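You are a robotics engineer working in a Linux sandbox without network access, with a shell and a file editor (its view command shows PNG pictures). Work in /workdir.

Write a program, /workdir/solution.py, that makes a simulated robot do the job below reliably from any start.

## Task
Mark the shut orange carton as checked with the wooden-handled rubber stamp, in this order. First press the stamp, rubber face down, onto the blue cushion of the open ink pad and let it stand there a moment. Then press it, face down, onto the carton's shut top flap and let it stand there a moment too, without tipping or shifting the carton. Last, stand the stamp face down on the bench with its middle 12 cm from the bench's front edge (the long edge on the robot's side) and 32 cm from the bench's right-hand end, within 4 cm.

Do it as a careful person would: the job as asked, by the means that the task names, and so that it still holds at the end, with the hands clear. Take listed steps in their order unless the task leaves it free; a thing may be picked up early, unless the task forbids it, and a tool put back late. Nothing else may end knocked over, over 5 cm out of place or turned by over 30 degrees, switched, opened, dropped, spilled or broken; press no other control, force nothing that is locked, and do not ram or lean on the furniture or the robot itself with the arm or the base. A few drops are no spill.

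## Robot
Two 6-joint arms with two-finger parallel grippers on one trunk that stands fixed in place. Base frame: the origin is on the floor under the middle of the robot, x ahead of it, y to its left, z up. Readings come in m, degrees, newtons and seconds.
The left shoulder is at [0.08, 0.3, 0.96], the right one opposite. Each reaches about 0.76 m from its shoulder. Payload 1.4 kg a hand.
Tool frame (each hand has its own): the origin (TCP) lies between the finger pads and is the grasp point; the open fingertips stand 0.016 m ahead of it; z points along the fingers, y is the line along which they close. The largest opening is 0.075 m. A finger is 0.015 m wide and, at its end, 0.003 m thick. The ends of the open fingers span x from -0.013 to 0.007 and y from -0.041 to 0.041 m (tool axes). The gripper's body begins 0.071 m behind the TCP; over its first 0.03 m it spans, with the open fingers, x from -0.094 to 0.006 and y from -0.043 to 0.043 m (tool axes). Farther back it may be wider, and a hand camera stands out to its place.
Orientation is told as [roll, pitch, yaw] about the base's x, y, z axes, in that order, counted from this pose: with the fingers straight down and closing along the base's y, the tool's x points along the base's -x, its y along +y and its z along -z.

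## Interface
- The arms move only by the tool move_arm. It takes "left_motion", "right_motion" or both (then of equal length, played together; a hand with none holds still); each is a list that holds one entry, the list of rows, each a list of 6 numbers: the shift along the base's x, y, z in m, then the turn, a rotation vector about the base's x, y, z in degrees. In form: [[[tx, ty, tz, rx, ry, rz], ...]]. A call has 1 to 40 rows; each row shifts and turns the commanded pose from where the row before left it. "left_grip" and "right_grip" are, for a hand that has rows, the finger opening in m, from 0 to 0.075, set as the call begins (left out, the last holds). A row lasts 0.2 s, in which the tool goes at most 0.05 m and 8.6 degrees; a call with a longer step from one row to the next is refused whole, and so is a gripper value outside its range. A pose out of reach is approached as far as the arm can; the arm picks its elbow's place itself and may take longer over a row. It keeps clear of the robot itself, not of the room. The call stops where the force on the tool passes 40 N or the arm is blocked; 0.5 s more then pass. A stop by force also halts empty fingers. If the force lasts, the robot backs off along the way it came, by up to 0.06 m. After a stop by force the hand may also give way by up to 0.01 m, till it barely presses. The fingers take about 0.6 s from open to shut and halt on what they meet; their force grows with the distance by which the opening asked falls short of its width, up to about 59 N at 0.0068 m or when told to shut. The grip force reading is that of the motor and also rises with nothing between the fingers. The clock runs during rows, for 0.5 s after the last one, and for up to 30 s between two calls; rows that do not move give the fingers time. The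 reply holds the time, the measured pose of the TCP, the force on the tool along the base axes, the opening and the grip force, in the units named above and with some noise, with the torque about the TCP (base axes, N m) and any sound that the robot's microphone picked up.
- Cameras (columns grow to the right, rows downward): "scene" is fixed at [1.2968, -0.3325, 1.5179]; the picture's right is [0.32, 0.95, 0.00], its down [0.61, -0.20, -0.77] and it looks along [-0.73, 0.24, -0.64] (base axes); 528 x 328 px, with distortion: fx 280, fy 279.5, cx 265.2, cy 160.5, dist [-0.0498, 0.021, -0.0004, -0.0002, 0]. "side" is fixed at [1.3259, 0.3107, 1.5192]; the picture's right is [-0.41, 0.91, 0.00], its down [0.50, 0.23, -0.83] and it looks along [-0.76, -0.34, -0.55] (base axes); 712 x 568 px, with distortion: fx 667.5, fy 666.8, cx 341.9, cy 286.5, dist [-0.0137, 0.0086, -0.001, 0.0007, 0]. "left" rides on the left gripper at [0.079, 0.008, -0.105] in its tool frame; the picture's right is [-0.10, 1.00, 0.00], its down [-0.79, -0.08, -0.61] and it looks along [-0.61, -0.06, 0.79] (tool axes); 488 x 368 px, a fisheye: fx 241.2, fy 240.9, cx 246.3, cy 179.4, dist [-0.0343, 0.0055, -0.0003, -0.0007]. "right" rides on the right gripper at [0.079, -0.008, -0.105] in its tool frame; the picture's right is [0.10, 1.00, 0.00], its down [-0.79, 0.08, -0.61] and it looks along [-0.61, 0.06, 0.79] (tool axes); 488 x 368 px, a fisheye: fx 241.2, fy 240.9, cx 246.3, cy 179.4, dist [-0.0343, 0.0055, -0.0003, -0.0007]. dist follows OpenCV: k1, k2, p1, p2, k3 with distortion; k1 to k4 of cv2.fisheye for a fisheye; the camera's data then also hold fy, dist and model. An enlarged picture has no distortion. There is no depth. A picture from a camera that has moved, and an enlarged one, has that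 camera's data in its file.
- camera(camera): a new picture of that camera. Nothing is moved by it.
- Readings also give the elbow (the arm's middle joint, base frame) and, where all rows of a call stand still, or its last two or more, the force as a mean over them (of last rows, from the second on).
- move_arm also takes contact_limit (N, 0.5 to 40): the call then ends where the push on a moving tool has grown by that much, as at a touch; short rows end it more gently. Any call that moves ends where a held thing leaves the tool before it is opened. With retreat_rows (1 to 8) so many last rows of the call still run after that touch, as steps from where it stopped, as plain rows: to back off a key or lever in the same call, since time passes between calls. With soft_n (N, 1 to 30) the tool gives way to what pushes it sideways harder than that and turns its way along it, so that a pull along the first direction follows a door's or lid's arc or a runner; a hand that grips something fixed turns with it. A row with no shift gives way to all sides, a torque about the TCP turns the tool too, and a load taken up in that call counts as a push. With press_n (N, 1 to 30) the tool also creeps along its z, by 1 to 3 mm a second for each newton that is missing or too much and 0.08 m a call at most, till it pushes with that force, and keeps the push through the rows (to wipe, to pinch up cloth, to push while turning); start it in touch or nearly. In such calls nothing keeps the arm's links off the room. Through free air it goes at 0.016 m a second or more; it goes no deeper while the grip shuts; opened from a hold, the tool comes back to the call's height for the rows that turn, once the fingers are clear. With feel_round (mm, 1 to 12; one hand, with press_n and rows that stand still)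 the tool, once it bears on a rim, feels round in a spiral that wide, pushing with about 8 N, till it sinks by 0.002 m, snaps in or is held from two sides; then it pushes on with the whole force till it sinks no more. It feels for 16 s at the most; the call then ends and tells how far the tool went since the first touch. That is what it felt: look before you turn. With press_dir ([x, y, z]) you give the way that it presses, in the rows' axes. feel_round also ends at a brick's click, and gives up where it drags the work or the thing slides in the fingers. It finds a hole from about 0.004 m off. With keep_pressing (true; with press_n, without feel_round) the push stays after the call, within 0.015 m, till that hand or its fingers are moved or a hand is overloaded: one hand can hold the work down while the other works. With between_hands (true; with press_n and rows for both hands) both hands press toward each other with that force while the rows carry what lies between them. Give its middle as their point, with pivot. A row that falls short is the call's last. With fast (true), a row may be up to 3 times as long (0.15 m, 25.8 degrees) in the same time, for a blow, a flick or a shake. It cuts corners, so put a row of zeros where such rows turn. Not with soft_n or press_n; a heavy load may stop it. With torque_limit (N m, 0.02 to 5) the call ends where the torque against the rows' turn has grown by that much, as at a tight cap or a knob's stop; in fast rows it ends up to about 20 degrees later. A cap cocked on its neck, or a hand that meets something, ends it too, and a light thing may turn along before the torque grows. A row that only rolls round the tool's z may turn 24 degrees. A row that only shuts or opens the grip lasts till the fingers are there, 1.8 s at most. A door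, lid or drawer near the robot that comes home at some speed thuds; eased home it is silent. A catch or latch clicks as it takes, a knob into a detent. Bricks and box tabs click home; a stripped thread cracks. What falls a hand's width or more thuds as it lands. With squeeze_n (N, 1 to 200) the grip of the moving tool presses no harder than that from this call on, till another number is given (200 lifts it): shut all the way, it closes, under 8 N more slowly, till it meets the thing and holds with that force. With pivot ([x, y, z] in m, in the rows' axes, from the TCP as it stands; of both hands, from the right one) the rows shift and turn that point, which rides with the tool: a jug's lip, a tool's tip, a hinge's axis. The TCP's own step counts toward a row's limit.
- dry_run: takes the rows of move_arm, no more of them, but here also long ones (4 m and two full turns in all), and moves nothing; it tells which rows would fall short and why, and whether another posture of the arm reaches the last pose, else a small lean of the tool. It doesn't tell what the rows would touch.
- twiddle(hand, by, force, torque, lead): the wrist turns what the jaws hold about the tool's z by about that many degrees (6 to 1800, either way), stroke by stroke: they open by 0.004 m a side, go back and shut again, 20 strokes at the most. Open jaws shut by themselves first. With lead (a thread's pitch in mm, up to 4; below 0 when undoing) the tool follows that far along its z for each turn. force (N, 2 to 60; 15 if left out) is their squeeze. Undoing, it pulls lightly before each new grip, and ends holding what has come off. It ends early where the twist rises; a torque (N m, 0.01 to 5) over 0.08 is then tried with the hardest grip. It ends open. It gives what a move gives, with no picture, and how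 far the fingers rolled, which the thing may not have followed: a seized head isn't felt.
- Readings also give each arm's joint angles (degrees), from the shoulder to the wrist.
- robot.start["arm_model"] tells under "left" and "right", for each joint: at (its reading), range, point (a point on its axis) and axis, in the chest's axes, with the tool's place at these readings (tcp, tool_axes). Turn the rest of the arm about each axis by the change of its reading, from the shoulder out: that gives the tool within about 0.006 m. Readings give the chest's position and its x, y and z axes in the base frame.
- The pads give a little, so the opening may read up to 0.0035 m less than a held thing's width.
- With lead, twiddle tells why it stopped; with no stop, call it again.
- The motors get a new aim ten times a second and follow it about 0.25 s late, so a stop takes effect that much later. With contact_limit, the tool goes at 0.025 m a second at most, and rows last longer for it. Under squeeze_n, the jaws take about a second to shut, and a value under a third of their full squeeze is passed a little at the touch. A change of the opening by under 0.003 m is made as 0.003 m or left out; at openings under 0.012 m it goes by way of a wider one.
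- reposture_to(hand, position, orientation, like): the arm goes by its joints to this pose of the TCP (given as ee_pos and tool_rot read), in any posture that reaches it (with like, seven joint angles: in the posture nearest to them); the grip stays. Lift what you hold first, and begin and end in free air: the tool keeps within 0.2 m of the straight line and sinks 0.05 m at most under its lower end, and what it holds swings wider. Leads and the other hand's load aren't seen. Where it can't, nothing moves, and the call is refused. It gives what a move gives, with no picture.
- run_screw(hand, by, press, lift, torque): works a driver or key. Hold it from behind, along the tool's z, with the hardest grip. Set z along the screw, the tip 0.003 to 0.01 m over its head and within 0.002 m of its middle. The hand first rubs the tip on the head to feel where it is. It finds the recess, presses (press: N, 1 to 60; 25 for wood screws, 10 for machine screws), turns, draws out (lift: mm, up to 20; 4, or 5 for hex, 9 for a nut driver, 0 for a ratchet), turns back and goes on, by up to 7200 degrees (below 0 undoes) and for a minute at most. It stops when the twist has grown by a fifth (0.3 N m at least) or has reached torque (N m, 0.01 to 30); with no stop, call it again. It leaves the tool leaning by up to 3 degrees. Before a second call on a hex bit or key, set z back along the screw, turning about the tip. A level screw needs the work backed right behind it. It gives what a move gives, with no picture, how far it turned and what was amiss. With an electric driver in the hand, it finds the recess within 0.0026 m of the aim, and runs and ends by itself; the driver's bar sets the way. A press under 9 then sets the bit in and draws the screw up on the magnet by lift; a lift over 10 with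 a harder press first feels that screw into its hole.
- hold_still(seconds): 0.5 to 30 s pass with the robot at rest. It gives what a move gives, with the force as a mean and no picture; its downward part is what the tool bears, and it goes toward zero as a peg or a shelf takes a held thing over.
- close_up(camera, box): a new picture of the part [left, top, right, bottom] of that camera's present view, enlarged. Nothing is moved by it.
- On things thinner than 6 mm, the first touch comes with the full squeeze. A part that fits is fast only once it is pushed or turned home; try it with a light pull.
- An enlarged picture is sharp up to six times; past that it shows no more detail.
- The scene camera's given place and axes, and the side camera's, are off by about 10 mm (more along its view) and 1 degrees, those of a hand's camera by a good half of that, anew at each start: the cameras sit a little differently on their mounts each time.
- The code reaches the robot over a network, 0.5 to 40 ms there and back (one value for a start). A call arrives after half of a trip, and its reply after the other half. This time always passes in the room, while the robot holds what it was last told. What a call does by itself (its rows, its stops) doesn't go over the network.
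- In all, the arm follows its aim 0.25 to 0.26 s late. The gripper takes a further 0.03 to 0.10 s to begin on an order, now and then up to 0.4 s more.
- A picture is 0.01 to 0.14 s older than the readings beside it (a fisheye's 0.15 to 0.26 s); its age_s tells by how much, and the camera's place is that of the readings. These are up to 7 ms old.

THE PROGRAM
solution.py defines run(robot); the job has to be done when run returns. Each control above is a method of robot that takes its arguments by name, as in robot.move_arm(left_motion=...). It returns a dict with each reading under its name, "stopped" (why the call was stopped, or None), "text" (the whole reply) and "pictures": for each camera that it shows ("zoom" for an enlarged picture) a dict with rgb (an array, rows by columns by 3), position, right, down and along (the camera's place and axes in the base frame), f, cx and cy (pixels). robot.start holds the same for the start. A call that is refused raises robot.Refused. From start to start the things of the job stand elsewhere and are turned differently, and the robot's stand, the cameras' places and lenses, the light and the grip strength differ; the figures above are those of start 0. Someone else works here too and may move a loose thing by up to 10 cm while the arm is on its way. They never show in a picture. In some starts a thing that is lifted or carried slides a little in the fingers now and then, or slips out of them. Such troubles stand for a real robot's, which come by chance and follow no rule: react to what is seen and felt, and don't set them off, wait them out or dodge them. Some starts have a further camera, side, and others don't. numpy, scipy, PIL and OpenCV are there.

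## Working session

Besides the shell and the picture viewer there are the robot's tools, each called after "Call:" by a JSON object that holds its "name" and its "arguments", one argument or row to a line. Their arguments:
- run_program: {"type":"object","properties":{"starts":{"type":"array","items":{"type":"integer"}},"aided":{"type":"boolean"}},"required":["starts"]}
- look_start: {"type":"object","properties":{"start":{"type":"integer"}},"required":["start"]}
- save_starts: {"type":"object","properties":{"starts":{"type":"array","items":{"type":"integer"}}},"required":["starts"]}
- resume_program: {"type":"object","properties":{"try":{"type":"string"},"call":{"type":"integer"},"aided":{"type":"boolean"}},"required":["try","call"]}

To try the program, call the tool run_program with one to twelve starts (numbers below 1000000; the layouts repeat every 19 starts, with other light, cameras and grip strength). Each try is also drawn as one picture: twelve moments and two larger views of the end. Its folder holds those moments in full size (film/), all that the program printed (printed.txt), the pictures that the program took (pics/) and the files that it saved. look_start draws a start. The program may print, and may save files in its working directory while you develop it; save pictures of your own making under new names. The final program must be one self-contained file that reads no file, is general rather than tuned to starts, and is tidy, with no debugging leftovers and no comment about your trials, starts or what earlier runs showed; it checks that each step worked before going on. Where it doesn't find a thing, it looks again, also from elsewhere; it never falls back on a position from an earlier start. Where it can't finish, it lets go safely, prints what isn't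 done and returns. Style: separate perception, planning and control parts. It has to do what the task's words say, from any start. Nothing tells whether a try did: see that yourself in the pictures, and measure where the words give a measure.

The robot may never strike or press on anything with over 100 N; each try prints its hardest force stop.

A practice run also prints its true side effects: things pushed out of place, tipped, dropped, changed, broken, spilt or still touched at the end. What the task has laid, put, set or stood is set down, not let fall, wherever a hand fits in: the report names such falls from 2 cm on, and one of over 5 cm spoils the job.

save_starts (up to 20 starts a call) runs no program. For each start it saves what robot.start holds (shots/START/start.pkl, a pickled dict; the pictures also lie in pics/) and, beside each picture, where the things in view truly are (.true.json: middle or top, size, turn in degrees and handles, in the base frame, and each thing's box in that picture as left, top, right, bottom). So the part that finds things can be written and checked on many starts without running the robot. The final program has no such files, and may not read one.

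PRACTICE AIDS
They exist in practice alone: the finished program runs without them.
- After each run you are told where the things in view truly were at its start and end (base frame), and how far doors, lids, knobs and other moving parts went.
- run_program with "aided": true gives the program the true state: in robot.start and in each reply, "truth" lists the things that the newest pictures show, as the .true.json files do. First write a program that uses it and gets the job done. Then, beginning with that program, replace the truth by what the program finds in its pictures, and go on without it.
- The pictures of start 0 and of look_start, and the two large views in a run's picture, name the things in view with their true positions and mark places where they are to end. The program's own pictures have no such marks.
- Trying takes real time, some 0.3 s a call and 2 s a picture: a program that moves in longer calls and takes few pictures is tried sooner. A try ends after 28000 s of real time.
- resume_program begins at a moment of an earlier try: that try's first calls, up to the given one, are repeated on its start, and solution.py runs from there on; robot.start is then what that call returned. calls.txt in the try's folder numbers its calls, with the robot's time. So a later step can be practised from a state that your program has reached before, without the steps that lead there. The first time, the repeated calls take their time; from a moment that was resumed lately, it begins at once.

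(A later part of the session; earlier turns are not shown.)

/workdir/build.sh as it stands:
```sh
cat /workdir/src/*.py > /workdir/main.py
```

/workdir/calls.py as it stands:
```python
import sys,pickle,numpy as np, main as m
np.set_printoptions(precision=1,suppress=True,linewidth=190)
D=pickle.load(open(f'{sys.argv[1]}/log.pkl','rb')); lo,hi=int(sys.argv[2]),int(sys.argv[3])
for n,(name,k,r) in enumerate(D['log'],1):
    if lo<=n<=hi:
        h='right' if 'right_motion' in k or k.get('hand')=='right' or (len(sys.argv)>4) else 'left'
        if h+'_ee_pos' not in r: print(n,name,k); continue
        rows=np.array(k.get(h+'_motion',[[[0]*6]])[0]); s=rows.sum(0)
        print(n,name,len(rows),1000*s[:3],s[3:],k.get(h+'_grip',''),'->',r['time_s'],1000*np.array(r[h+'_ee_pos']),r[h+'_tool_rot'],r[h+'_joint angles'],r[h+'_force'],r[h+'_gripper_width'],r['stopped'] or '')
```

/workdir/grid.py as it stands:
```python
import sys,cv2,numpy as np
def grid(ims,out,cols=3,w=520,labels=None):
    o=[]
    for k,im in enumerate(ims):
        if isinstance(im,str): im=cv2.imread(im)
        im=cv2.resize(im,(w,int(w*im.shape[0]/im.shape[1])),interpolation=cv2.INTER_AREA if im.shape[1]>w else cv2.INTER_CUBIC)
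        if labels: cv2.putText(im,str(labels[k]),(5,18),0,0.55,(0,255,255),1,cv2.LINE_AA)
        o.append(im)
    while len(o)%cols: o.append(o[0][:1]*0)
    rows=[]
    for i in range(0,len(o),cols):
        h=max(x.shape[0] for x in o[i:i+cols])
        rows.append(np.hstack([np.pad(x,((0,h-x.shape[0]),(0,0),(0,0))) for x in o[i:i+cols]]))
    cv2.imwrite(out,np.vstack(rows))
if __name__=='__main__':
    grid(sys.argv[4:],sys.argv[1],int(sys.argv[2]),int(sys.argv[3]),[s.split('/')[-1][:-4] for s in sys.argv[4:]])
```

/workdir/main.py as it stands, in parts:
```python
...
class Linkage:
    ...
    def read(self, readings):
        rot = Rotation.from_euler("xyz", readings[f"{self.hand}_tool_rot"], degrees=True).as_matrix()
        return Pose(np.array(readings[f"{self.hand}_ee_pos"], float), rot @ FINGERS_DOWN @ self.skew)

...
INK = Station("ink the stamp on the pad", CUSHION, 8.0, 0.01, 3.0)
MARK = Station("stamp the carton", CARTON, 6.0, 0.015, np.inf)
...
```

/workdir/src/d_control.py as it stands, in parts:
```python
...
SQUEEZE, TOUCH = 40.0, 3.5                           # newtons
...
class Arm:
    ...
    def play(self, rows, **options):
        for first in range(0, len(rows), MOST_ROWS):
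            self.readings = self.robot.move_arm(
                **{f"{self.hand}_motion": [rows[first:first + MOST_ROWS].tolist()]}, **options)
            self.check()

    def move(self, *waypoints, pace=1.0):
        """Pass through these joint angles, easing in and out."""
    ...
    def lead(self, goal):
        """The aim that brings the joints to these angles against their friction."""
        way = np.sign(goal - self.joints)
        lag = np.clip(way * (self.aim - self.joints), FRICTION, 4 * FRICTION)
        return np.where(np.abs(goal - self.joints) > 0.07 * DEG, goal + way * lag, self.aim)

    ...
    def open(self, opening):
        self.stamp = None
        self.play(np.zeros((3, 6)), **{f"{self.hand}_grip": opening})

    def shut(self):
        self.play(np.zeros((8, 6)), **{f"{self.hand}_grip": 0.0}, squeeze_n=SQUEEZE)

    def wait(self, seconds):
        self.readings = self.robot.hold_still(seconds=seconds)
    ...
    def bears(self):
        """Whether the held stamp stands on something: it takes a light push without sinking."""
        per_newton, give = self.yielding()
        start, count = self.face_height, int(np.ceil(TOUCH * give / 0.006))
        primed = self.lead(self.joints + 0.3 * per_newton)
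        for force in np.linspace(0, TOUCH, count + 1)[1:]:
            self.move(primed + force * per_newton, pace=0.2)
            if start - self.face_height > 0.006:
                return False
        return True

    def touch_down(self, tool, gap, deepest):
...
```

```bash
cd /workdir && cat $(ls -d runs/* | tail -1)/printed.txt
```

```text
arrive   5.8 lag [ 0.57 -0.09  0.23 -0.3   0.87  0.54] mm [-0.5 -1.6  0.6]
exact    6.6 lag [ 0.36 -0.05  0.21 -0.31  0.72  0.28] mm [-0.2 -0.5  0.3]
[0, 0, -0.03]
moved    8.1 lag [ 0.18  0.54  0.33 -0.33  0.48  0.09] mm [-1.2  0.7 -4.1]
still1   8.8 lag [ 0.18  0.53  0.32 -0.31  0.48  0.09] mm [-1.2  0.7 -4. ]
hold     10.8 lag [ 0.15  0.49  0.35 -0.39  0.38  0.03] mm [-1.1  0.6 -3.9]
still6   12.5 lag [ 0.14  0.5   0.32 -0.36  0.38  0.02] mm [-1.   0.6 -3.8]
shut     16.8 lag [ 0.22  0.3   0.11 -0.44  0.33  0.13] mm [ 0.3 -0.8 -1.3]
open     18.3 lag [ 0.21  0.32  0.1  -0.44  0.33  0.12] mm [ 0.4 -0.8 -1.3]
[0, 0.004, 0]
moved    19.2 lag [ 0.   -0.15  0.43 -0.44 -0.03 -0.09] mm [-0.7  0.3 -0.7]
still1   19.9 lag [ 0.   -0.15  0.43 -0.44 -0.03 -0.09] mm [-0.7  0.3 -0.7]
hold     21.9 lag [ 0.01 -0.14  0.38 -0.4  -0.02 -0.08] mm [-0.6  0.2 -0.6]
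still6   23.6 lag [ 0.03 -0.13  0.37 -0.39 -0.01 -0.07] mm [-0.6  0.1 -0.6]
shut     28.0 lag [-0.04 -0.14  0.34 -0.38 -0.05 -0.13] mm [-0.4  0.4 -0.4]
open     29.5 lag [-0.01 -0.12  0.32 -0.36 -0.03 -0.1 ] mm [-0.4  0.2 -0.4]
[0, -0.008, 0]
moved    30.4 lag [ 0.44  0.41 -0.58  0.2   0.57  0.44] mm [ 1.5 -2.5  1. ]
still1   31.1 lag [ 0.43  0.41 -0.52  0.14  0.57  0.43] mm [ 1.4 -2.4  0.8]
hold     33.1 lag [ 0.41  0.38 -0.46  0.1   0.55  0.4 ] mm [ 1.3 -2.2  0.7]
still6   34.8 lag [ 0.37  0.39 -0.5   0.21  0.47  0.42] mm [ 1.2 -2.1  0.6]
shut     39.3 lag [ 0.37  0.35 -0.36  0.12  0.49  0.36] mm [ 0.8 -1.8  0.2]
open     40.8 lag [ 0.39  0.4  -0.43  0.22  0.58  0.42] mm [ 0.8 -1.7  0.2]
[0, 0, 0.012]
moved    42.0 lag [ 0.43 -0.47 -0.72  0.55  0.63  0.51] mm [ 1.9 -2.5  6.6]
still1   42.7 lag [ 0.43 -0.45 -0.71  0.52  0.63  0.51] mm [ 1.9 -2.5  6.5]
hold     44.7 lag [ 0.37 -0.47 -0.69  0.53  0.47  0.41] mm [ 1.8 -2.4  6.3]
still6   46.4 lag [ 0.4  -0.43 -0.72  0.6   0.57  0.47] mm [ 1.7 -2.3  6.2]
shut     50.9 lag [ 0.2  -0.31 -0.24 -0.14  0.23  0.  ] mm [ 1.6 -1.6  3.8]
open     52.4 lag [ 0.23 -0.27 -0.27 -0.06  0.33  0.07] mm [ 1.5 -1.5  3.7]
[0.008, 0, 0]
moved    53.3 lag [-0.13  0.32 -0.17 -0.38 -0.11 -0.21] mm [ 1.9 -0.2 -0.3]
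still1   54.0 lag [-0.13  0.33 -0.16 -0.41 -0.11 -0.21] mm [ 1.9 -0.2 -0.4]
hold     56.0 lag [-0.12  0.31 -0.14 -0.4  -0.1  -0.21] mm [ 1.8 -0.2 -0.4]
still6   57.7 lag [-0.11  0.3  -0.11 -0.42 -0.1  -0.2 ] mm [ 1.7 -0.2 -0.5]
shut     62.0 lag [-0.09  0.2  -0.04 -0.43 -0.15 -0.27] mm [ 1.4 -0.3 -0.3]
open     63.8 lag [-0.05  0.21 -0.05 -0.4  -0.12 -0.23] mm [ 1.3 -0.5 -0.3]
arrive   66.7 lag [-0.42  1.05 -1.29 -0.01 -0.87 -0.51] mm [ 5.2  1.1 -1.3]
exact    67.4 lag [-0.28  0.64 -0.62  0.02 -0.57 -0.34] mm [ 2.4  1.  -2. ]
[0, 0, -0.03]
moved    68.9 lag [-0.25  0.71  0.5  -0.67 -0.52 -0.36] mm [-1.1  1.7 -8.6]
still1   69.6 lag [-0.25  0.73  0.46 -0.66 -0.52 -0.36] mm [-1.   1.7 -8.6]
hold     71.6 lag [-0.23  0.69  0.56 -0.82 -0.51 -0.34] mm [-1.   1.5 -8.4]
still6   73.3 lag [-0.24  0.69  0.51 -0.77 -0.51 -0.35] mm [-0.9  1.5 -8.2]
shut     77.8 lag [-0.2   0.5   0.53 -0.71 -0.24 -0.14] mm [-0.8  1.7 -6.6]
open     79.3 lag [-0.19  0.5   0.51 -0.69 -0.23 -0.14] mm [-0.8  1.6 -6.5]
[0, 0.004, 0]
moved    80.2 lag [-0.32  0.34  0.73 -0.73 -0.58 -0.39] mm [-1.4  2.3 -6.3]
still1   81.0 lag [-0.31  0.35  0.72 -0.73 -0.58 -0.38] mm [-1.4  2.2 -6.3]
hold     83.0 lag [-0.3   0.35  0.66 -0.67 -0.57 -0.38] mm [-1.3  2.1 -6.1]
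still6   84.7 lag [-0.29  0.34  0.64 -0.64 -0.56 -0.37] mm [-1.3  2.  -5.9]
shut     89.0 lag [-0.27  0.33 -0.08  0.17 -0.37 -0.25] mm [-0.2  2.  -3.3]
open     90.5 lag [-0.27  0.33 -0.08  0.17 -0.37 -0.25] mm [-0.2  2.  -3.3]
[0, -0.008, 0]
moved    91.4 lag [ 0.31  0.74 -0.73  0.27  0.15  0.21] mm [ 0.8 -3.2 -3.3]
still1   92.1 lag [ 0.3   0.73 -0.67  0.24  0.15  0.2 ] mm [ 0.7 -3.1 -3.4]
hold     94.1 lag [ 0.28  0.73 -0.65  0.21  0.13  0.19] mm [ 0.7 -2.9 -3.5]
still6   95.8 lag [ 0.27  0.7  -0.61  0.2   0.12  0.18] mm [ 0.6 -2.8 -3.5]
shut     100.3 lag [ 0.13  0.69 -0.31  0.21  0.19  0.19] mm [-0.4 -0.9 -5.5]
open     101.8 lag [ 0.12  0.68 -0.31  0.22  0.18  0.18] mm [-0.4 -0.8 -5.4]
[0, 0, 0.012]
moved    103.0 lag [ 0.17 -0.43 -0.92  0.74  0.18  0.21] mm [ 2.4 -2.   8.6]
still1   103.7 lag [ 0.17 -0.42 -0.91  0.72  0.18  0.21] mm [ 2.4 -2.   8.5]
hold     105.7 lag [ 0.16 -0.43 -0.85  0.67  0.17  0.2 ] mm [ 2.3 -1.9  8.3]
still6   107.4 lag [ 0.16 -0.43 -0.8   0.62  0.17  0.21] mm [ 2.2 -1.9  8.1]
shut     111.7 lag [ 0.11 -0.4  -0.27 -0.05  0.13  0.19] mm [ 1.7 -1.4  6. ]
open     113.2 lag [ 0.12 -0.39 -0.25  0.33  0.16  0.16] mm [ 0.5 -1.1  4.7]
[0.008, 0, 0]
moved    114.1 lag [ 0.05  1.06 -1.06  1.    0.06  0.1 ] mm [ 0.4 -0.6 -6.4]
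still1   114.8 lag [ 0.04  0.91 -1.01  1.01 -0.04  0.05] mm [ 0.3 -0.7 -5.2]
hold     116.8 lag [ 0.05  0.9  -0.97  0.98 -0.04  0.05] mm [ 0.2 -0.7 -5.3]
still6   118.5 lag [ 0.05  0.88 -0.93  0.96 -0.04  0.05] mm [ 0.1 -0.7 -5.3]
shut     123.0 lag [ 0.02  0.69 -0.5   0.31  0.01  0.08] mm [ 0.4 -0.3 -4.5]
open     124.6 lag [ 0.02  0.67 -0.46  0.29  0.01  0.08] mm [ 0.3 -0.3 -4.5]
```

```bash
cd /workdir && python - <<'E'
s=open('src/d_control.py').read()
s=s.replace('''    def shut(self):
        self.play(np.zeros((8, 6))''','''    def shut(self):
        """Close the fingers. Their jolt frees the joints, so the aim is first set to where they are."""
        self.move(self.joints)
        self.play(np.zeros((8, 6))''')
s=s.replace('''        start, count = self.face_height, int(np.ceil(TOUCH * give / 0.006))
        primed = self.lead(self.joints + 0.3 * per_newton)
        for force in np.linspace(0, TOUCH, count + 1)[1:]:
            self.move(primed + force * per_newton, pace=0.2)
            if start - self.face_height > 0.006:
                return False
        return True
''','''        start, force, step = self.face_height, 0.0, 0.004
        primed = self.lead(self.joints + 0.3 * per_newton) - 0.3 * per_newton
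        while force < TOUCH:
            force = min(TOUCH, force + step / give)
            self.move(primed + force * per_newton, pace=0.2)
            if start - self.face_height > 0.0055:
                return False
            step *= 1.4
        return True
''')
open('src/d_control.py','w').write(s)
E
sh build.sh; cat > solution.py <<'E'
import sys; sys.path.insert(0,'/workdir')
from devrun import run, m
m.INK.force=16; m.MARK.force=16; m.MOMENT=4
E
```

```text
(no output)
```

Call:
{"name": "run_program", "arguments": {
  "starts": [15],
  "aided": true
}}

```text
start 15: the program ran to its end; ended at 392 s after 204 calls; force stops 0; side effects: stamp is still touched; picture: runs/010_start15/film.png
truly, at the start (base frame, m): rubber stamp middle [0.495, 0.258, 0.799], turned -128.0 degrees; ink pad top [0.542, 0.018, 0.774], turned -157.0 degrees; carton flap middle [0.497, -0.16, 0.95], turned to -0.0 degrees (shut 0.0, open 150.0); packing bench top [0.66, 0.0, 0.76], turned -90.0 degrees; fan carton middle [0.5, -0.16, 0.855], turned -90.0 degrees; trim strip middle [0.665, 0.24, 0.801], turned 0.0 degrees; trim strip middle [0.665, 0.415, 0.801], turned 0.0 degrees; finished hand fan middle [0.676, 0.24, 0.783], turned 0.0 degrees; finished hand fan middle [0.676, 0.415, 0.783], turned 0.0 degrees; batch card middle [0.67, -0.17, 0.76], turned -90.0 degrees; ink pad middle [0.556, -0.015, 0.768], turned -157.0 degrees; fan head middle [0.764, 0.24, 0.788], turned to 0.0 degrees (shut 0.0, open 80.0); fan impeller middle [0.765, 0.408, 0.788], turned to 0.0 degrees (shut 0.0, open 360.0); fan head middle [0.764, 0.415, 0.788], turned to 0.0 degrees (shut 0.0, open 80.0); battery cell middle [0.805, 0.345, 0.792], turned -90.0 degrees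; battery cell middle [0.832, 0.338, 0.792], turned -90.0 degrees
truly, at the end (base frame, m): rubber stamp middle [0.486, 0.056, 0.874], turned -147.0 degrees; ink pad top [0.542, 0.018, 0.774], turned -157.0 degrees; carton flap middle [0.497, -0.16, 0.95], turned to -0.0 degrees (shut 0.0, open 150.0); packing bench top [0.66, 0.0, 0.76], turned -90.0 degrees; ink pad middle [0.556, -0.015, 0.768], turned -157.0 degrees; fan carton middle [0.5, -0.16, 0.855], turned -90.0 degrees; trim strip middle [0.665, 0.24, 0.801], turned 0.0 degrees; finished hand fan middle [0.676, 0.24, 0.783], turned 0.0 degrees; batch card middle [0.67, -0.17, 0.76], turned -90.0 degrees; fan impeller middle [0.765, 0.233, 0.788], turned to 0.0 degrees (shut 0.0, open 360.0); fan head middle [0.764, 0.24, 0.788], turned to 0.0 degrees (shut 0.0, open 80.0); top pedestal drawer middle [0.563, 0.0, 0.503], slid to 0.0 (shut 0.0, open 0.455); trim strip middle [0.665, 0.415, 0.801], turned 0.0 degrees; finished hand fan middle [0.676, 0.415, 0.783], turned 0.0 degrees; battery cell middle [0.805, 0.345, 0.792], turned -90.0 degrees
truly, parts that move: carton flap turns from 0 (shut) to 150 (open) degrees: -0 at the start, -0 to -0 on the way, -0 at the end; fan head turns from 0 (shut) to 80 (open) degrees: 0 at the start, 0 to 0 on the way, 0 at the end; fan impeller turns from 0 (shut) to 360 (open) degrees: 0 at the start, 0 to 0 on the way, 0 at the end; fan head turns from 0 (shut) to 80 (open) degrees: 0 at the start, 0 to 0 on the way, 0 at the end; fan head turns from 0 (shut) to 80 (open) degrees: 0 at the start, 0 to 0 on the way, 0 at the end; top pedestal drawer slides from 0 (shut) to 455 (open) mm: 0 at the start, 0 to 0 on the way, 0 at the end
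  -6.5] yaw -11 truetilt 7
[140 260.4]   track ink pad d [ 2.5  3.7 -5.5] rot [-1.1 -0.3 -1.2] lean 1.1 sc 1.0 | vs truth [-3.   1.4  0.2] yaw -1 truetilt None
[142 262.4]   track stamp NONE
[142 262.4]   track stamp NONE
Setback: the stamp can't be made out in the fingers.
[155 284.6] survey h 0.7675 corner [ 316.  -317.5] 0.0 {'ink pad': (array([537.3,  13.9]), 23, 0), 'carton': (array([ 495.6, -161.6]), 1, 0)} [array([ 1.5, -1.2,  3. ]), array([-2. ,  3.7,  6.2])]
[155 284.6] placing ('ink the s', array([53.7,  1.4, 78.1]), 'left tilt 67 q [ 30.  36. 118. -39.  89.   4.]', 4.7)
[157 293.8]   track stamp NONE
[157 293.8]   track stamp NONE
Setback: the stamp can't be made out in the fingers.
[170 315.5] survey h 0.7652 corner [ 316.  -317.5] 0.0 {'ink pad': (array([534.7,  15.9]), 23, 0), 'carton': (array([ 493.3, -159.3]), 90, 0)} [array([ 1.3, -0.7,  3.1]), array([-2.2,  3.7,  6.2])]
[170 315.5] placing ('ink the s', array([53.5,  1.6, 77.9]), 'left tilt 67 q [ 28.  36. 119. -40.  82.   2.]', 4.7)
[172 325.4]   track stamp NONE
[172 325.4]   track stamp d [ 0.9 -1.8  1.6] rot [ 1.4  3.3 -0.7] lean 3.9 sc 0.57 | vs truth [ 15.1 -13.8  -4.6] yaw -12 truetilt 7
[172 325.4]   track ink pad d [ 3.9  3.9 -5. ] rot [-0.9  0.1 -1.5] lean 0.9 sc 1.0 | vs truth [-3.4  1.9  0.2] yaw -2 truetilt None
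[174 327.6]   track stamp NONE
[174 327.6]   track stamp NONE
Setback: the stamp can't be made out in the fingers.
[187 350.0] survey h 0.7651 corner [ 316.  -317.5] 0.0 {'ink pad': (array([534.6,  17.1]), 23, 0), 'carton': (array([ 493.2, -158. ]), 90, 0)} [array([ 1.5, -0.3,  3. ]), array([-2.2,  3.6,  5.9])]
[187 350.0] placing ('ink the s', array([53.5,  1.7, 77.9]), 'left tilt 70 q [ 28.  37. 123. -50.  83.   2.]', 7.3)
[189 360.6]   track stamp d [ 3.  -1.7  0.3] rot [-0.2 -2.3  4.4] lean 8.3 sc 0.58 | vs truth [ 16.7 -13.5  -5.6] yaw -7 truetilt 2
[189 360.6]   track ink pad NONE
Setback: the ink pad isn't where it was.
[202 382.4] survey h 0.7658 corner [ 316.  -317.5] 0.0 {'ink pad': (array([536.3,  16.2]), 23, 0), 'carton': (array([ 495.3, -159.1]), 91, 0)} [array([ 1.3, -0.5,  2.9]), array([-2. ,  3.4,  5.7])]
[202 382.4] placing ('ink the s', array([53.6,  1.6, 78. ]), 'left tilt 68 q [ 28.  36. 121. -45.  84.   2.]', 6.5)
[204 391.7]   track stamp NONE
[204 391.7]   track stamp NONE
Setback: the stamp can't be made out in the fingers.
Not done: ink the stamp on the pad; stamp the carton; stand the stamp at its place on the bench.
[204 391.7] END cpu 28.4
```

```bash
cd /workdir && d=$(ls -d runs/* | tail -1); head -n -8 $d/printed.txt | cut -c1-200; python ov.py $d
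```

```text
[  3   5.5] mount [-1.3 -2.9  7.6]
[  8  15.8] mount [ 0.9 -6.9 -1.3]
[ 22  36.8] survey h 0.7653 corner [ 316.  -317.5] 0.0 {'stamp': (array([495.6, 254.4]), 53, 0), 'ink pad': (array([540.5,  16.2]), 23, 0), 'carton': (array([ 499. , -158.5]), 90, 0)} [array([ 0.6, -1
[ 22  36.8] grasp ('left tilt 60 q [  2.  22. 140. -41.  80.  -4.]', 2.5)
[ 24  44.1]   track stamp d [  1.8   1.2 -10.2] rot [-0.4 -1.5 -2.9] lean 1.5 sc 0.8 | vs truth [ 1.4 -2.2 -4.9] yaw -2 truetilt 0
[ 26  46.7]   track stamp d [ 3.2  1.3 -1.3] rot [-0.7 -0.4  0.2] lean 0.8 sc 0.77 | vs truth [ 3.8 -0.3 -6.3] yaw -2 truetilt 0
[ 28  49.1]   track stamp d [-0.  -2.4 -0.1] rot [0.7 1.1 4.4] lean 1.3 sc 0.7 | vs truth [ 4.3 -2.8 -6.4] yaw 2 truetilt 0
[ 31  54.7]   shut 0.03 35.2 knob in tool [-5.7 -0.3  4.4]
[ 33  56.2]   track stamp d [-3.   1.   0.2] rot [ 1.3  2.1 -1.6] lean 3.7 sc 0.65 | vs truth [ 3.5 -1.3 -5.9] yaw 1 truetilt 1
[ 33  56.2] placing ('ink the s', array([54.1,  1.6, 77.9]), 'left tilt 62 q [ 27.  38. 108. -27.  76.  -5.]', 2.7)
[ 35  60.0]   track stamp d [ 1.1 -0.6 -0.1] rot [ 0.1 -0.8  0.2] lean 0.5 sc 0.59 | vs truth [ 3.4 -4.7 -4.8] yaw 1 truetilt 2
[ 35  60.0]   track ink pad d [-0.2  2.8 -4.5] rot [-1.6 -0.1  0. ] lean 1.7 sc 1.0 | vs truth [-1.7  1.   0.8] yaw -0 truetilt None
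[ 37  62.0]   track stamp d [-0.7  0.9  0.1] rot [-0.2  0.3  4.1] lean 1.0 sc 0.72 | vs truth [ 2.8 -3.9 -4.6] yaw 5 truetilt 1
[ 37  62.0]   track ink pad d [-0.2 -1.5 -0.5] rot [-1.6 -0.1  0.1] lean 1.6 sc 1.0 | vs truth [-1.9 -0.5  0.3] yaw 0 truetilt None
[ 39  65.5]   bears False from [541.6  16.  779.9] lean 0.4 moved [-5.2  3.5 -7.2] [0.1, -0.8, 2.3]
[ 46  74.3]   bears True from [540.1  17.6 773. ] lean 0.1 moved [-4.   1.4 -4.5] [0.3, -0.7, 4.3]
   STOPPED 47 stopped in row 20 (left hand): the arm was blocked; the commanded pose is now the measured one
Setback: the left arm was stopped: stopped in row 20 (left hand): the arm was blocked; the commanded pose is now the measured one.
[ 61 102.3] survey h 0.7643 corner [ 316.  -317.5] 0.0 {'ink pad': (array([533.4,  12.9]), 23, 0), 'carton': (array([ 492.3, -161.8]), 0, 0)} [array([ 1.5, -0.4,  2.7]), array([-2. ,  4.4,  6.2])]
[ 61 102.3] placing ('ink the s', array([53.3,  1.3, 77.8]), 'left tilt 62 q [ 26.  38. 109. -27.  73.  -6.]', 2.5)
[ 63 111.7]   track stamp d [ 7.3 -9.9 -1.5] rot [ -0.    1.8 -14.5] lean 2.1 sc 0.56 | vs truth [ 11. -14.  -7.] yaw -11 truetilt 2
[ 63 111.7]   track ink pad d [ 4.9  6.5 -4.2] rot [-1.2  0.4 -1.3] lean 1.3 sc 1.0 | vs truth [-3.8  1.4  0.1] yaw -1 truetilt None
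[ 65 114.1]   track stamp d [0.  0.1 0.5] rot [ 0.1  0.3 -1.4] lean 0.7 sc 0.63 | vs truth [ 13.6 -11.1  -4.6] yaw -12 truetilt 3
[ 65 114.1]   track ink pad d [-0.2 -0.9  0.2] rot [-0.9  0.3  0.1] lean 1.0 sc 1.0 | vs truth [-3.9  0.5  0.3] yaw -1 truetilt None
[ 67 117.2]   bears False from [537.4  19.5 777. ] lean 0.5 moved [-4.6  2.9 -5.9] [-2.2, 2.2, 0.7]
[ 74 126.0]   bears True from [537.1  17.9 771.3] lean 0.3 moved [-1.3  1.1 -2.4] [-1.1, 1.1, 4.8]
   STOPPED 75 stopped in row 22 (left hand): the arm was blocked; the commanded pose is now the measured one
Setback: the left arm was stopped: stopped in row 22 (left hand): the arm was blocked; the commanded pose is now the measured one.
[ 89 154.3] survey h 0.7651 corner [ 316.  -317.5] 0.0 {'ink pad': (array([535. ,  11.9]), 23, 0), 'carton': (array([ 492.9, -162.6]), 0, 0)} [array([ 1.5, -0.8,  3.2]), array([-2. ,  4.3,  6.5])]
[ 89 154.3] placing ('ink the s', array([53.5,  1.2, 77.9]), 'left tilt 63 q [ 30.  36. 116. -34.  86.   0.]', 2.8)
[ 91 163.3]   track stamp d [-3.2  4.3 -0.8] rot [ 2.9  0.4 -3. ] lean 3.1 sc 0.57 | vs truth [10.3 -8.6 -6.3] yaw -16 truetilt 3
[ 91 163.3]   track ink pad d [ 3.5  8.1 -4.5] rot [-1.1 -0.1 -1.8] lean 1.1 sc 1.0 | vs truth [-3.5  2.   0.6] yaw -2 truetilt None
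[ 93 165.3]   track stamp NONE
[ 93 165.3]   track stamp NONE
Setback: the stamp can't be made out in the fingers.
[106 187.3] survey h 0.7651 corner [ 316.  -317.5] 0.0 {'ink pad': (array([534.8,  16.4]), 23, 0), 'carton': (array([ 493.3, -158.7]), 90, 0)} [array([ 1.3, -0.5,  3. ]), array([-2.1,  3.7,  5.8])]
[106 187.3] placing ('ink the s', array([53.5,  1.6, 77.9]), 'left tilt 65 q [ 29.  36. 117. -38.  87.   3.]', 3.8)
[108 196.3]   track stamp NONE
[108 196.3]   track stamp NONE
Setback: the stamp can't be made out in the fingers.
[121 217.9] survey h 0.7651 corner [ 316.  -317.5] 0.0 {'ink pad': (array([535.5,  16.1]), 23, 0), 'carton': (array([ 494.5, -159.2]), 91, 0)} [array([ 1.3, -0.6,  2.9]), array([-2. ,  3.5,  5.6])]
[121 217.9] placing ('ink the s', array([53.5,  1.6, 77.9]), 'left tilt 65 q [ 29.  36. 117. -38.  87.   3.]', 3.8)
[123 226.9]   track stamp d [-0.4  0.3 -0.1] rot [0.7 1.  3.1] lean 1.6 sc 0.61 | vs truth [10.9 -8.8 -6.2] yaw -12 truetilt 6
[123 226.9]   track ink pad d [ 2.5  2.7 -5. ] rot [-1.1 -0.  -1.3] lean 1.1 sc 1.0 | vs truth [-4.   0.8  0.1] yaw -1 truetilt None
[125 229.0]   track stamp NONE
[125 229.0]   track stamp NONE
Setback: the stamp can't be made out in the fingers.
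[138 251.2] survey h 0.7657 corner [ 316.  -317.5] 0.0 {'ink pad': (array([536.5,  15.7]), 23, 0), 'carton': (array([ 495.3, -159.6]), 90, 0)} [array([ 1.2, -0.8,  2.9]), array([-1.8,  3.4,  5.6])]
[138 251.2] placing ('ink the s', array([53.6,  1.6, 78. ]), 'left tilt 67 q [ 28.  36. 117. -39.  83.   2.]', 4.6)
[140 260.4]   track stamp d [ 1.4 -1.  -0. ] rot [0.3 0.  0.5] lean 0.8 sc 0.58 | vs truth [ 12.1 -10.7  -6.5] yaw -11 truetilt 7
[140 260.4]   track ink pad d [ 2.5  3.7 -5.5] rot [-1.1 -0.3 -1.2] lean 1.1 sc 1.0 | vs truth [-3.   1.4  0.2] yaw -1 truetilt None
[142 262.4]   track stamp NONE
[142 262.4]   track stamp NONE
Setback: the stamp can't be made out in the fingers.
[155 284.6] survey h 0.7675 corner [ 316.  -317.5] 0.0 {'ink pad': (array([537.3,  13.9]), 23, 0), 'carton': (array([ 495.6, -161.6]), 1, 0)} [array([ 1.5, -1.2,  3. ]), array([-2. ,  3.7,  6.2])]
[155 284.6] placing ('ink the s', array([53.7,  1.4, 78.1]), 'left tilt 67 q [ 30.  36. 118. -39.  89.   4.]', 4.7)
[157 293.8]   track stamp NONE
[157 293.8]   track stamp NONE
Setback: the stamp can't be made out in the fingers.
[170 315.5] survey h 0.7652 corner [ 316.  -317.5] 0.0 {'ink pad': (array([534.7,  15.9]), 23, 0), 'carton': (array([ 493.3, -159.3]), 90, 0)} [array([ 1.3, -0.7,  3.1]), array([-2.2,  3.7,  6.2])]
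[170 315.5] placing ('ink the s', array([53.5,  1.6, 77.9]), 'left tilt 67 q [ 28.  36. 119. -40.  82.   2.]', 4.7)
[172 325.4]   track stamp NONE
[172 325.4]   track stamp d [ 0.9 -1.8  1.6] rot [ 1.4  3.3 -0.7] lean 3.9 sc 0.57 | vs truth [ 15.1 -13.8  -4.6] yaw -12 truetilt 7
[172 325.4]   track ink pad d [ 3.9  3.9 -5. ] rot [-0.9  0.1 -1.5] lean 0.9 sc 1.0 | vs truth [-3.4  1.9  0.2] yaw -2 truetilt None
[174 327.6]   track stamp NONE
[174 327.6]   track stamp NONE
Setback: the stamp can't be made out in the fingers.
[187 350.0] survey h 0.7651 corner [ 316.  -317.5] 0.0 {'ink pad': (array([534.6,  17.1]), 23, 0), 'carton': (array([ 493.2, -158. ]), 90, 0)} [array([ 1.5, -0.3,  3. ]), array([-2.2,  3.6,  5.9])]
[187 350.0] placing ('ink the s', array([53.5,  1.7, 77.9]), 'left tilt 70 q [ 28.  37. 123. -50.  83.   2.]', 7.3)
[189 360.6]   track stamp d [ 3.  -1.7  0.3] rot [-0.2 -2.3  4.4] lean 8.3 sc 0.58 | vs truth [ 16.7 -13.5  -5.6] yaw -7 truetilt 2
[189 360.6]   track ink pad NONE
```

View /workdir/v/a.png

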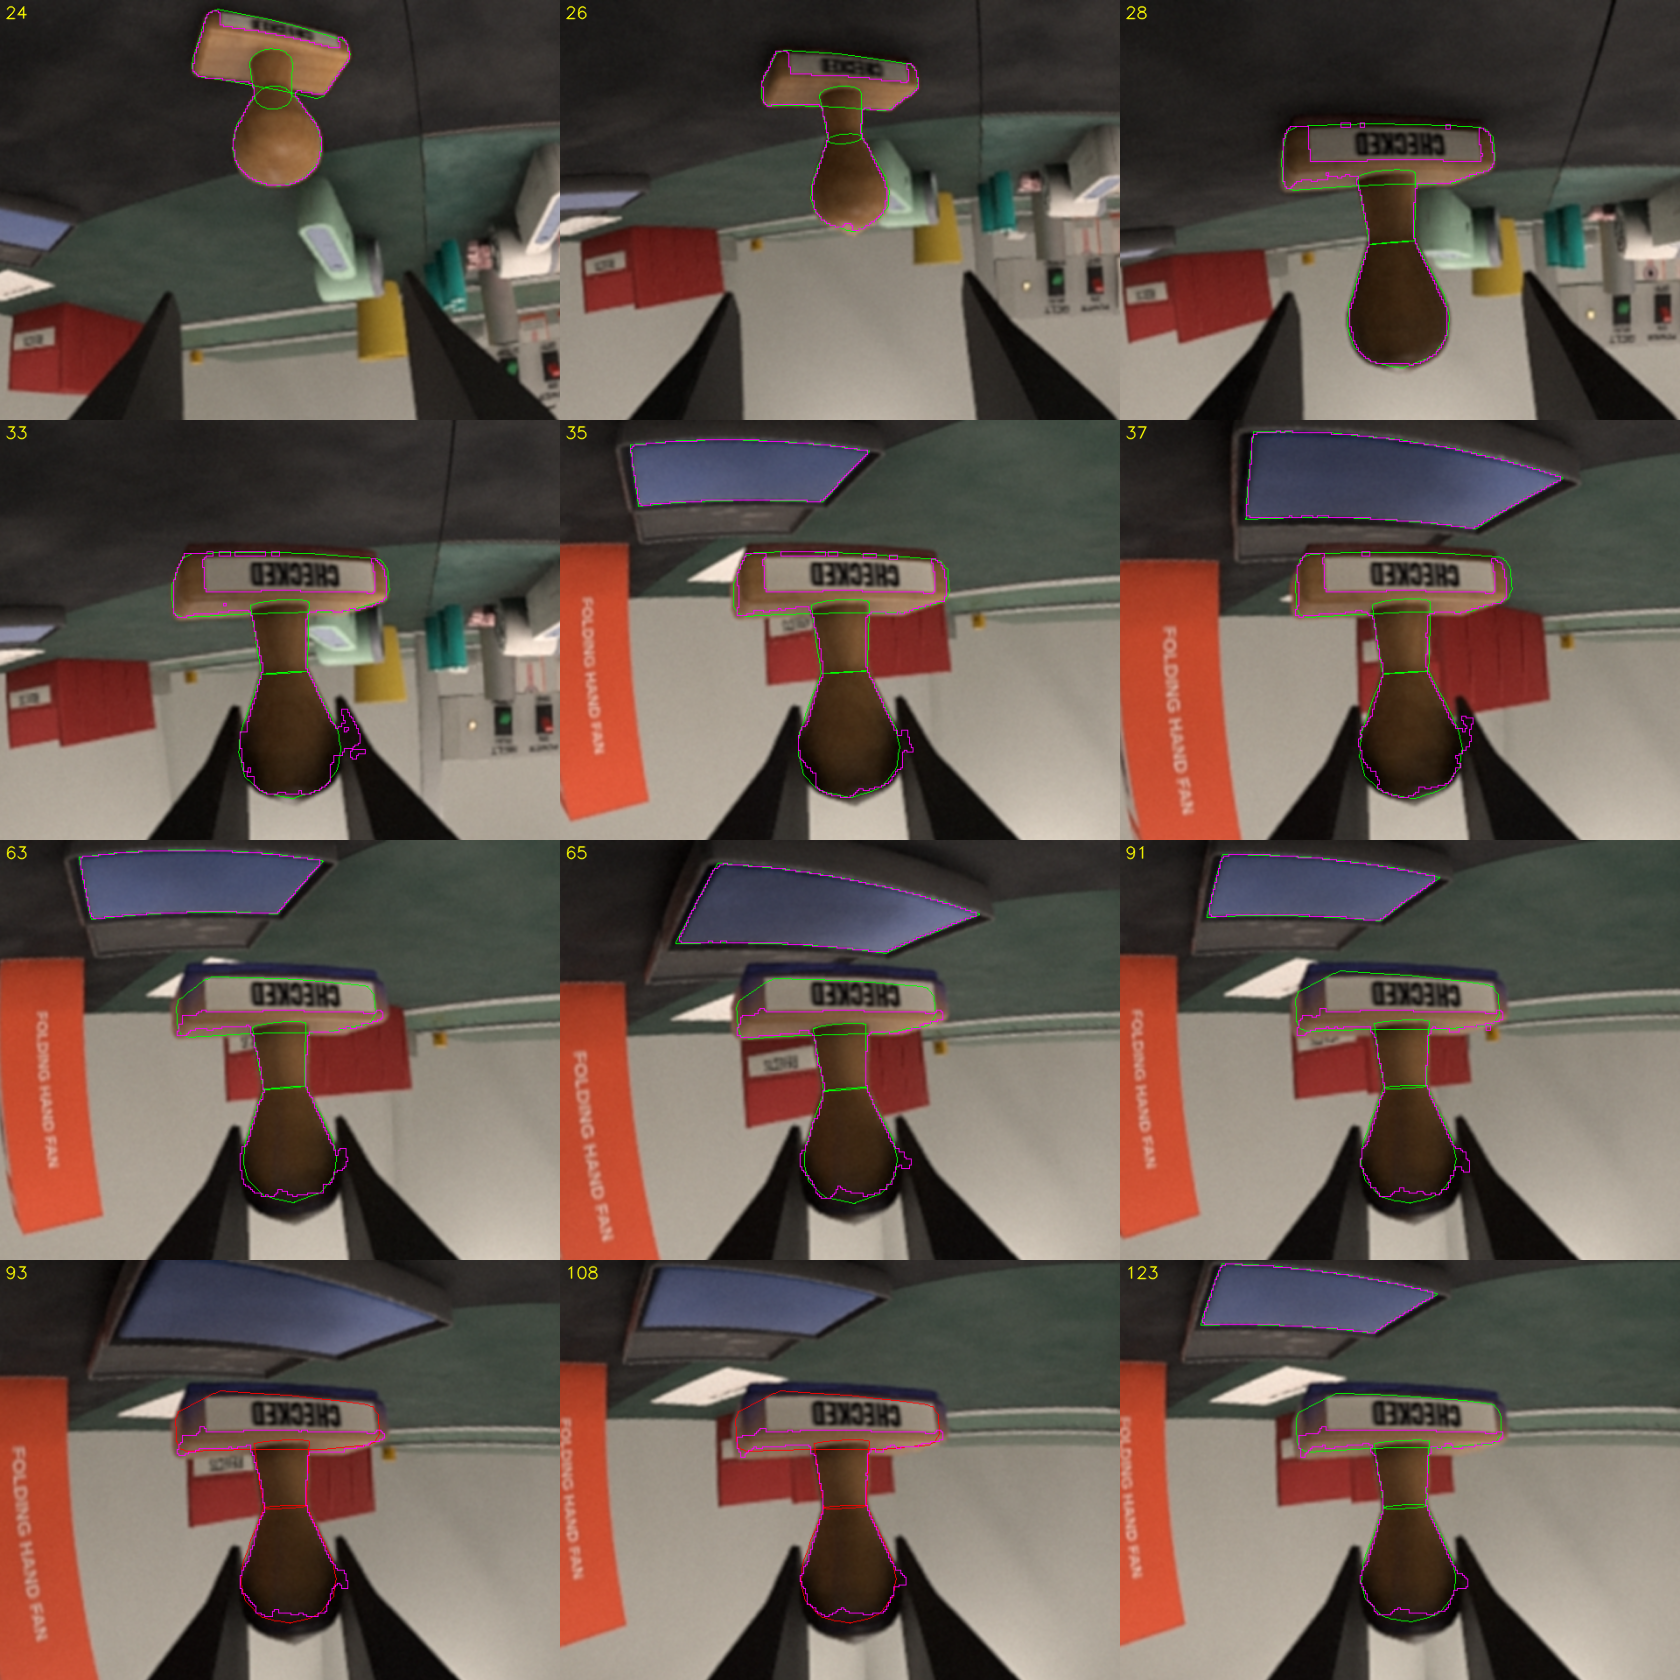

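```bash
cd /workdir && python calls.py runs/010_start15 44 48; python calls.py runs/010_start15 74 75
```

```text
44 move_arm 4 [-4.4  2.5 -7.4] [0.7 1.3 0.1]  -> 72.1 [533.9  22.8 829.1] [-6.5, -59.6, -39.7] [25.3, 39.8, 0.0, 107.3, -25.0, 71.2, -7.6] [-1.4, 0.1, 1.8] 0.03 
45 move_arm 4 [ -6.4   3.6 -10.1] [1.  1.9 0.1]  -> 73.4 [533.7  23.  828.6] [-6.5, -59.5, -39.7] [25.3, 39.8, 0.0, 107.3, -24.9, 71.2, -7.7] [-1.5, 0.2, 4.2] 0.03 
46 move_arm 2 [-1.   0.6 -1.6] [0.2 0.3 0. ]  -> 74.3 [533.6  22.8 828.6] [-6.5, -59.5, -39.7] [25.3, 39.8, 0.0, 107.3, -24.9, 71.2, -7.7] [0.3, -0.7, 4.3] 0.03 
47 move_arm 20 [-73.5  40.7 -82.5] [10.2 18.   1.1]  -> 79.3 [536.6  20.8 832. ] [-5.2, -61.0, -41.3] [25.3, 39.9, 0.0, 107.5, -26.6, 70.9, -8.1] [-0.8, -0.3, 0.8] 0.03 stopped in row 20 (left hand): the arm was blocked; the commanded pose is now the measured one
48 move_arm 6 [ 0. -0. 50.] [0. 0. 0.]  -> 81.0 [525.9  26.5 859.9] [-7.1, -57.0, -39.5] [25.3, 34.2, 0.0, 105.9, -15.2, 71.0, -8.1] [-0.7, 0.1, -2.3] 0.03 
74 move_arm 3 [-3.4  2.  -5.2] [0.6 1.  0. ]  -> 126.0 [520.2  29.3 829.4] [-3.6, -62.1, -26.6] [30.2, 36.6, 0.0, 116.5, -35.2, 89.6, 1.7] [-1.1, 1.1, 4.8] 0.03 
75 move_arm 22 [-82.2  48.5 -87.4] [11.9 19.9 -0. ]  -> 131.5 [520.   29.9 830.6] [-3.2, -63.2, -27.0] [30.2, 36.6, 0.0, 117.4, -37.2, 89.7, 1.5] [-2.0, 1.8, 1.0] 0.03 stopped in row 22 (left hand): the arm was blocked; the commanded pose is now the measured one
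```

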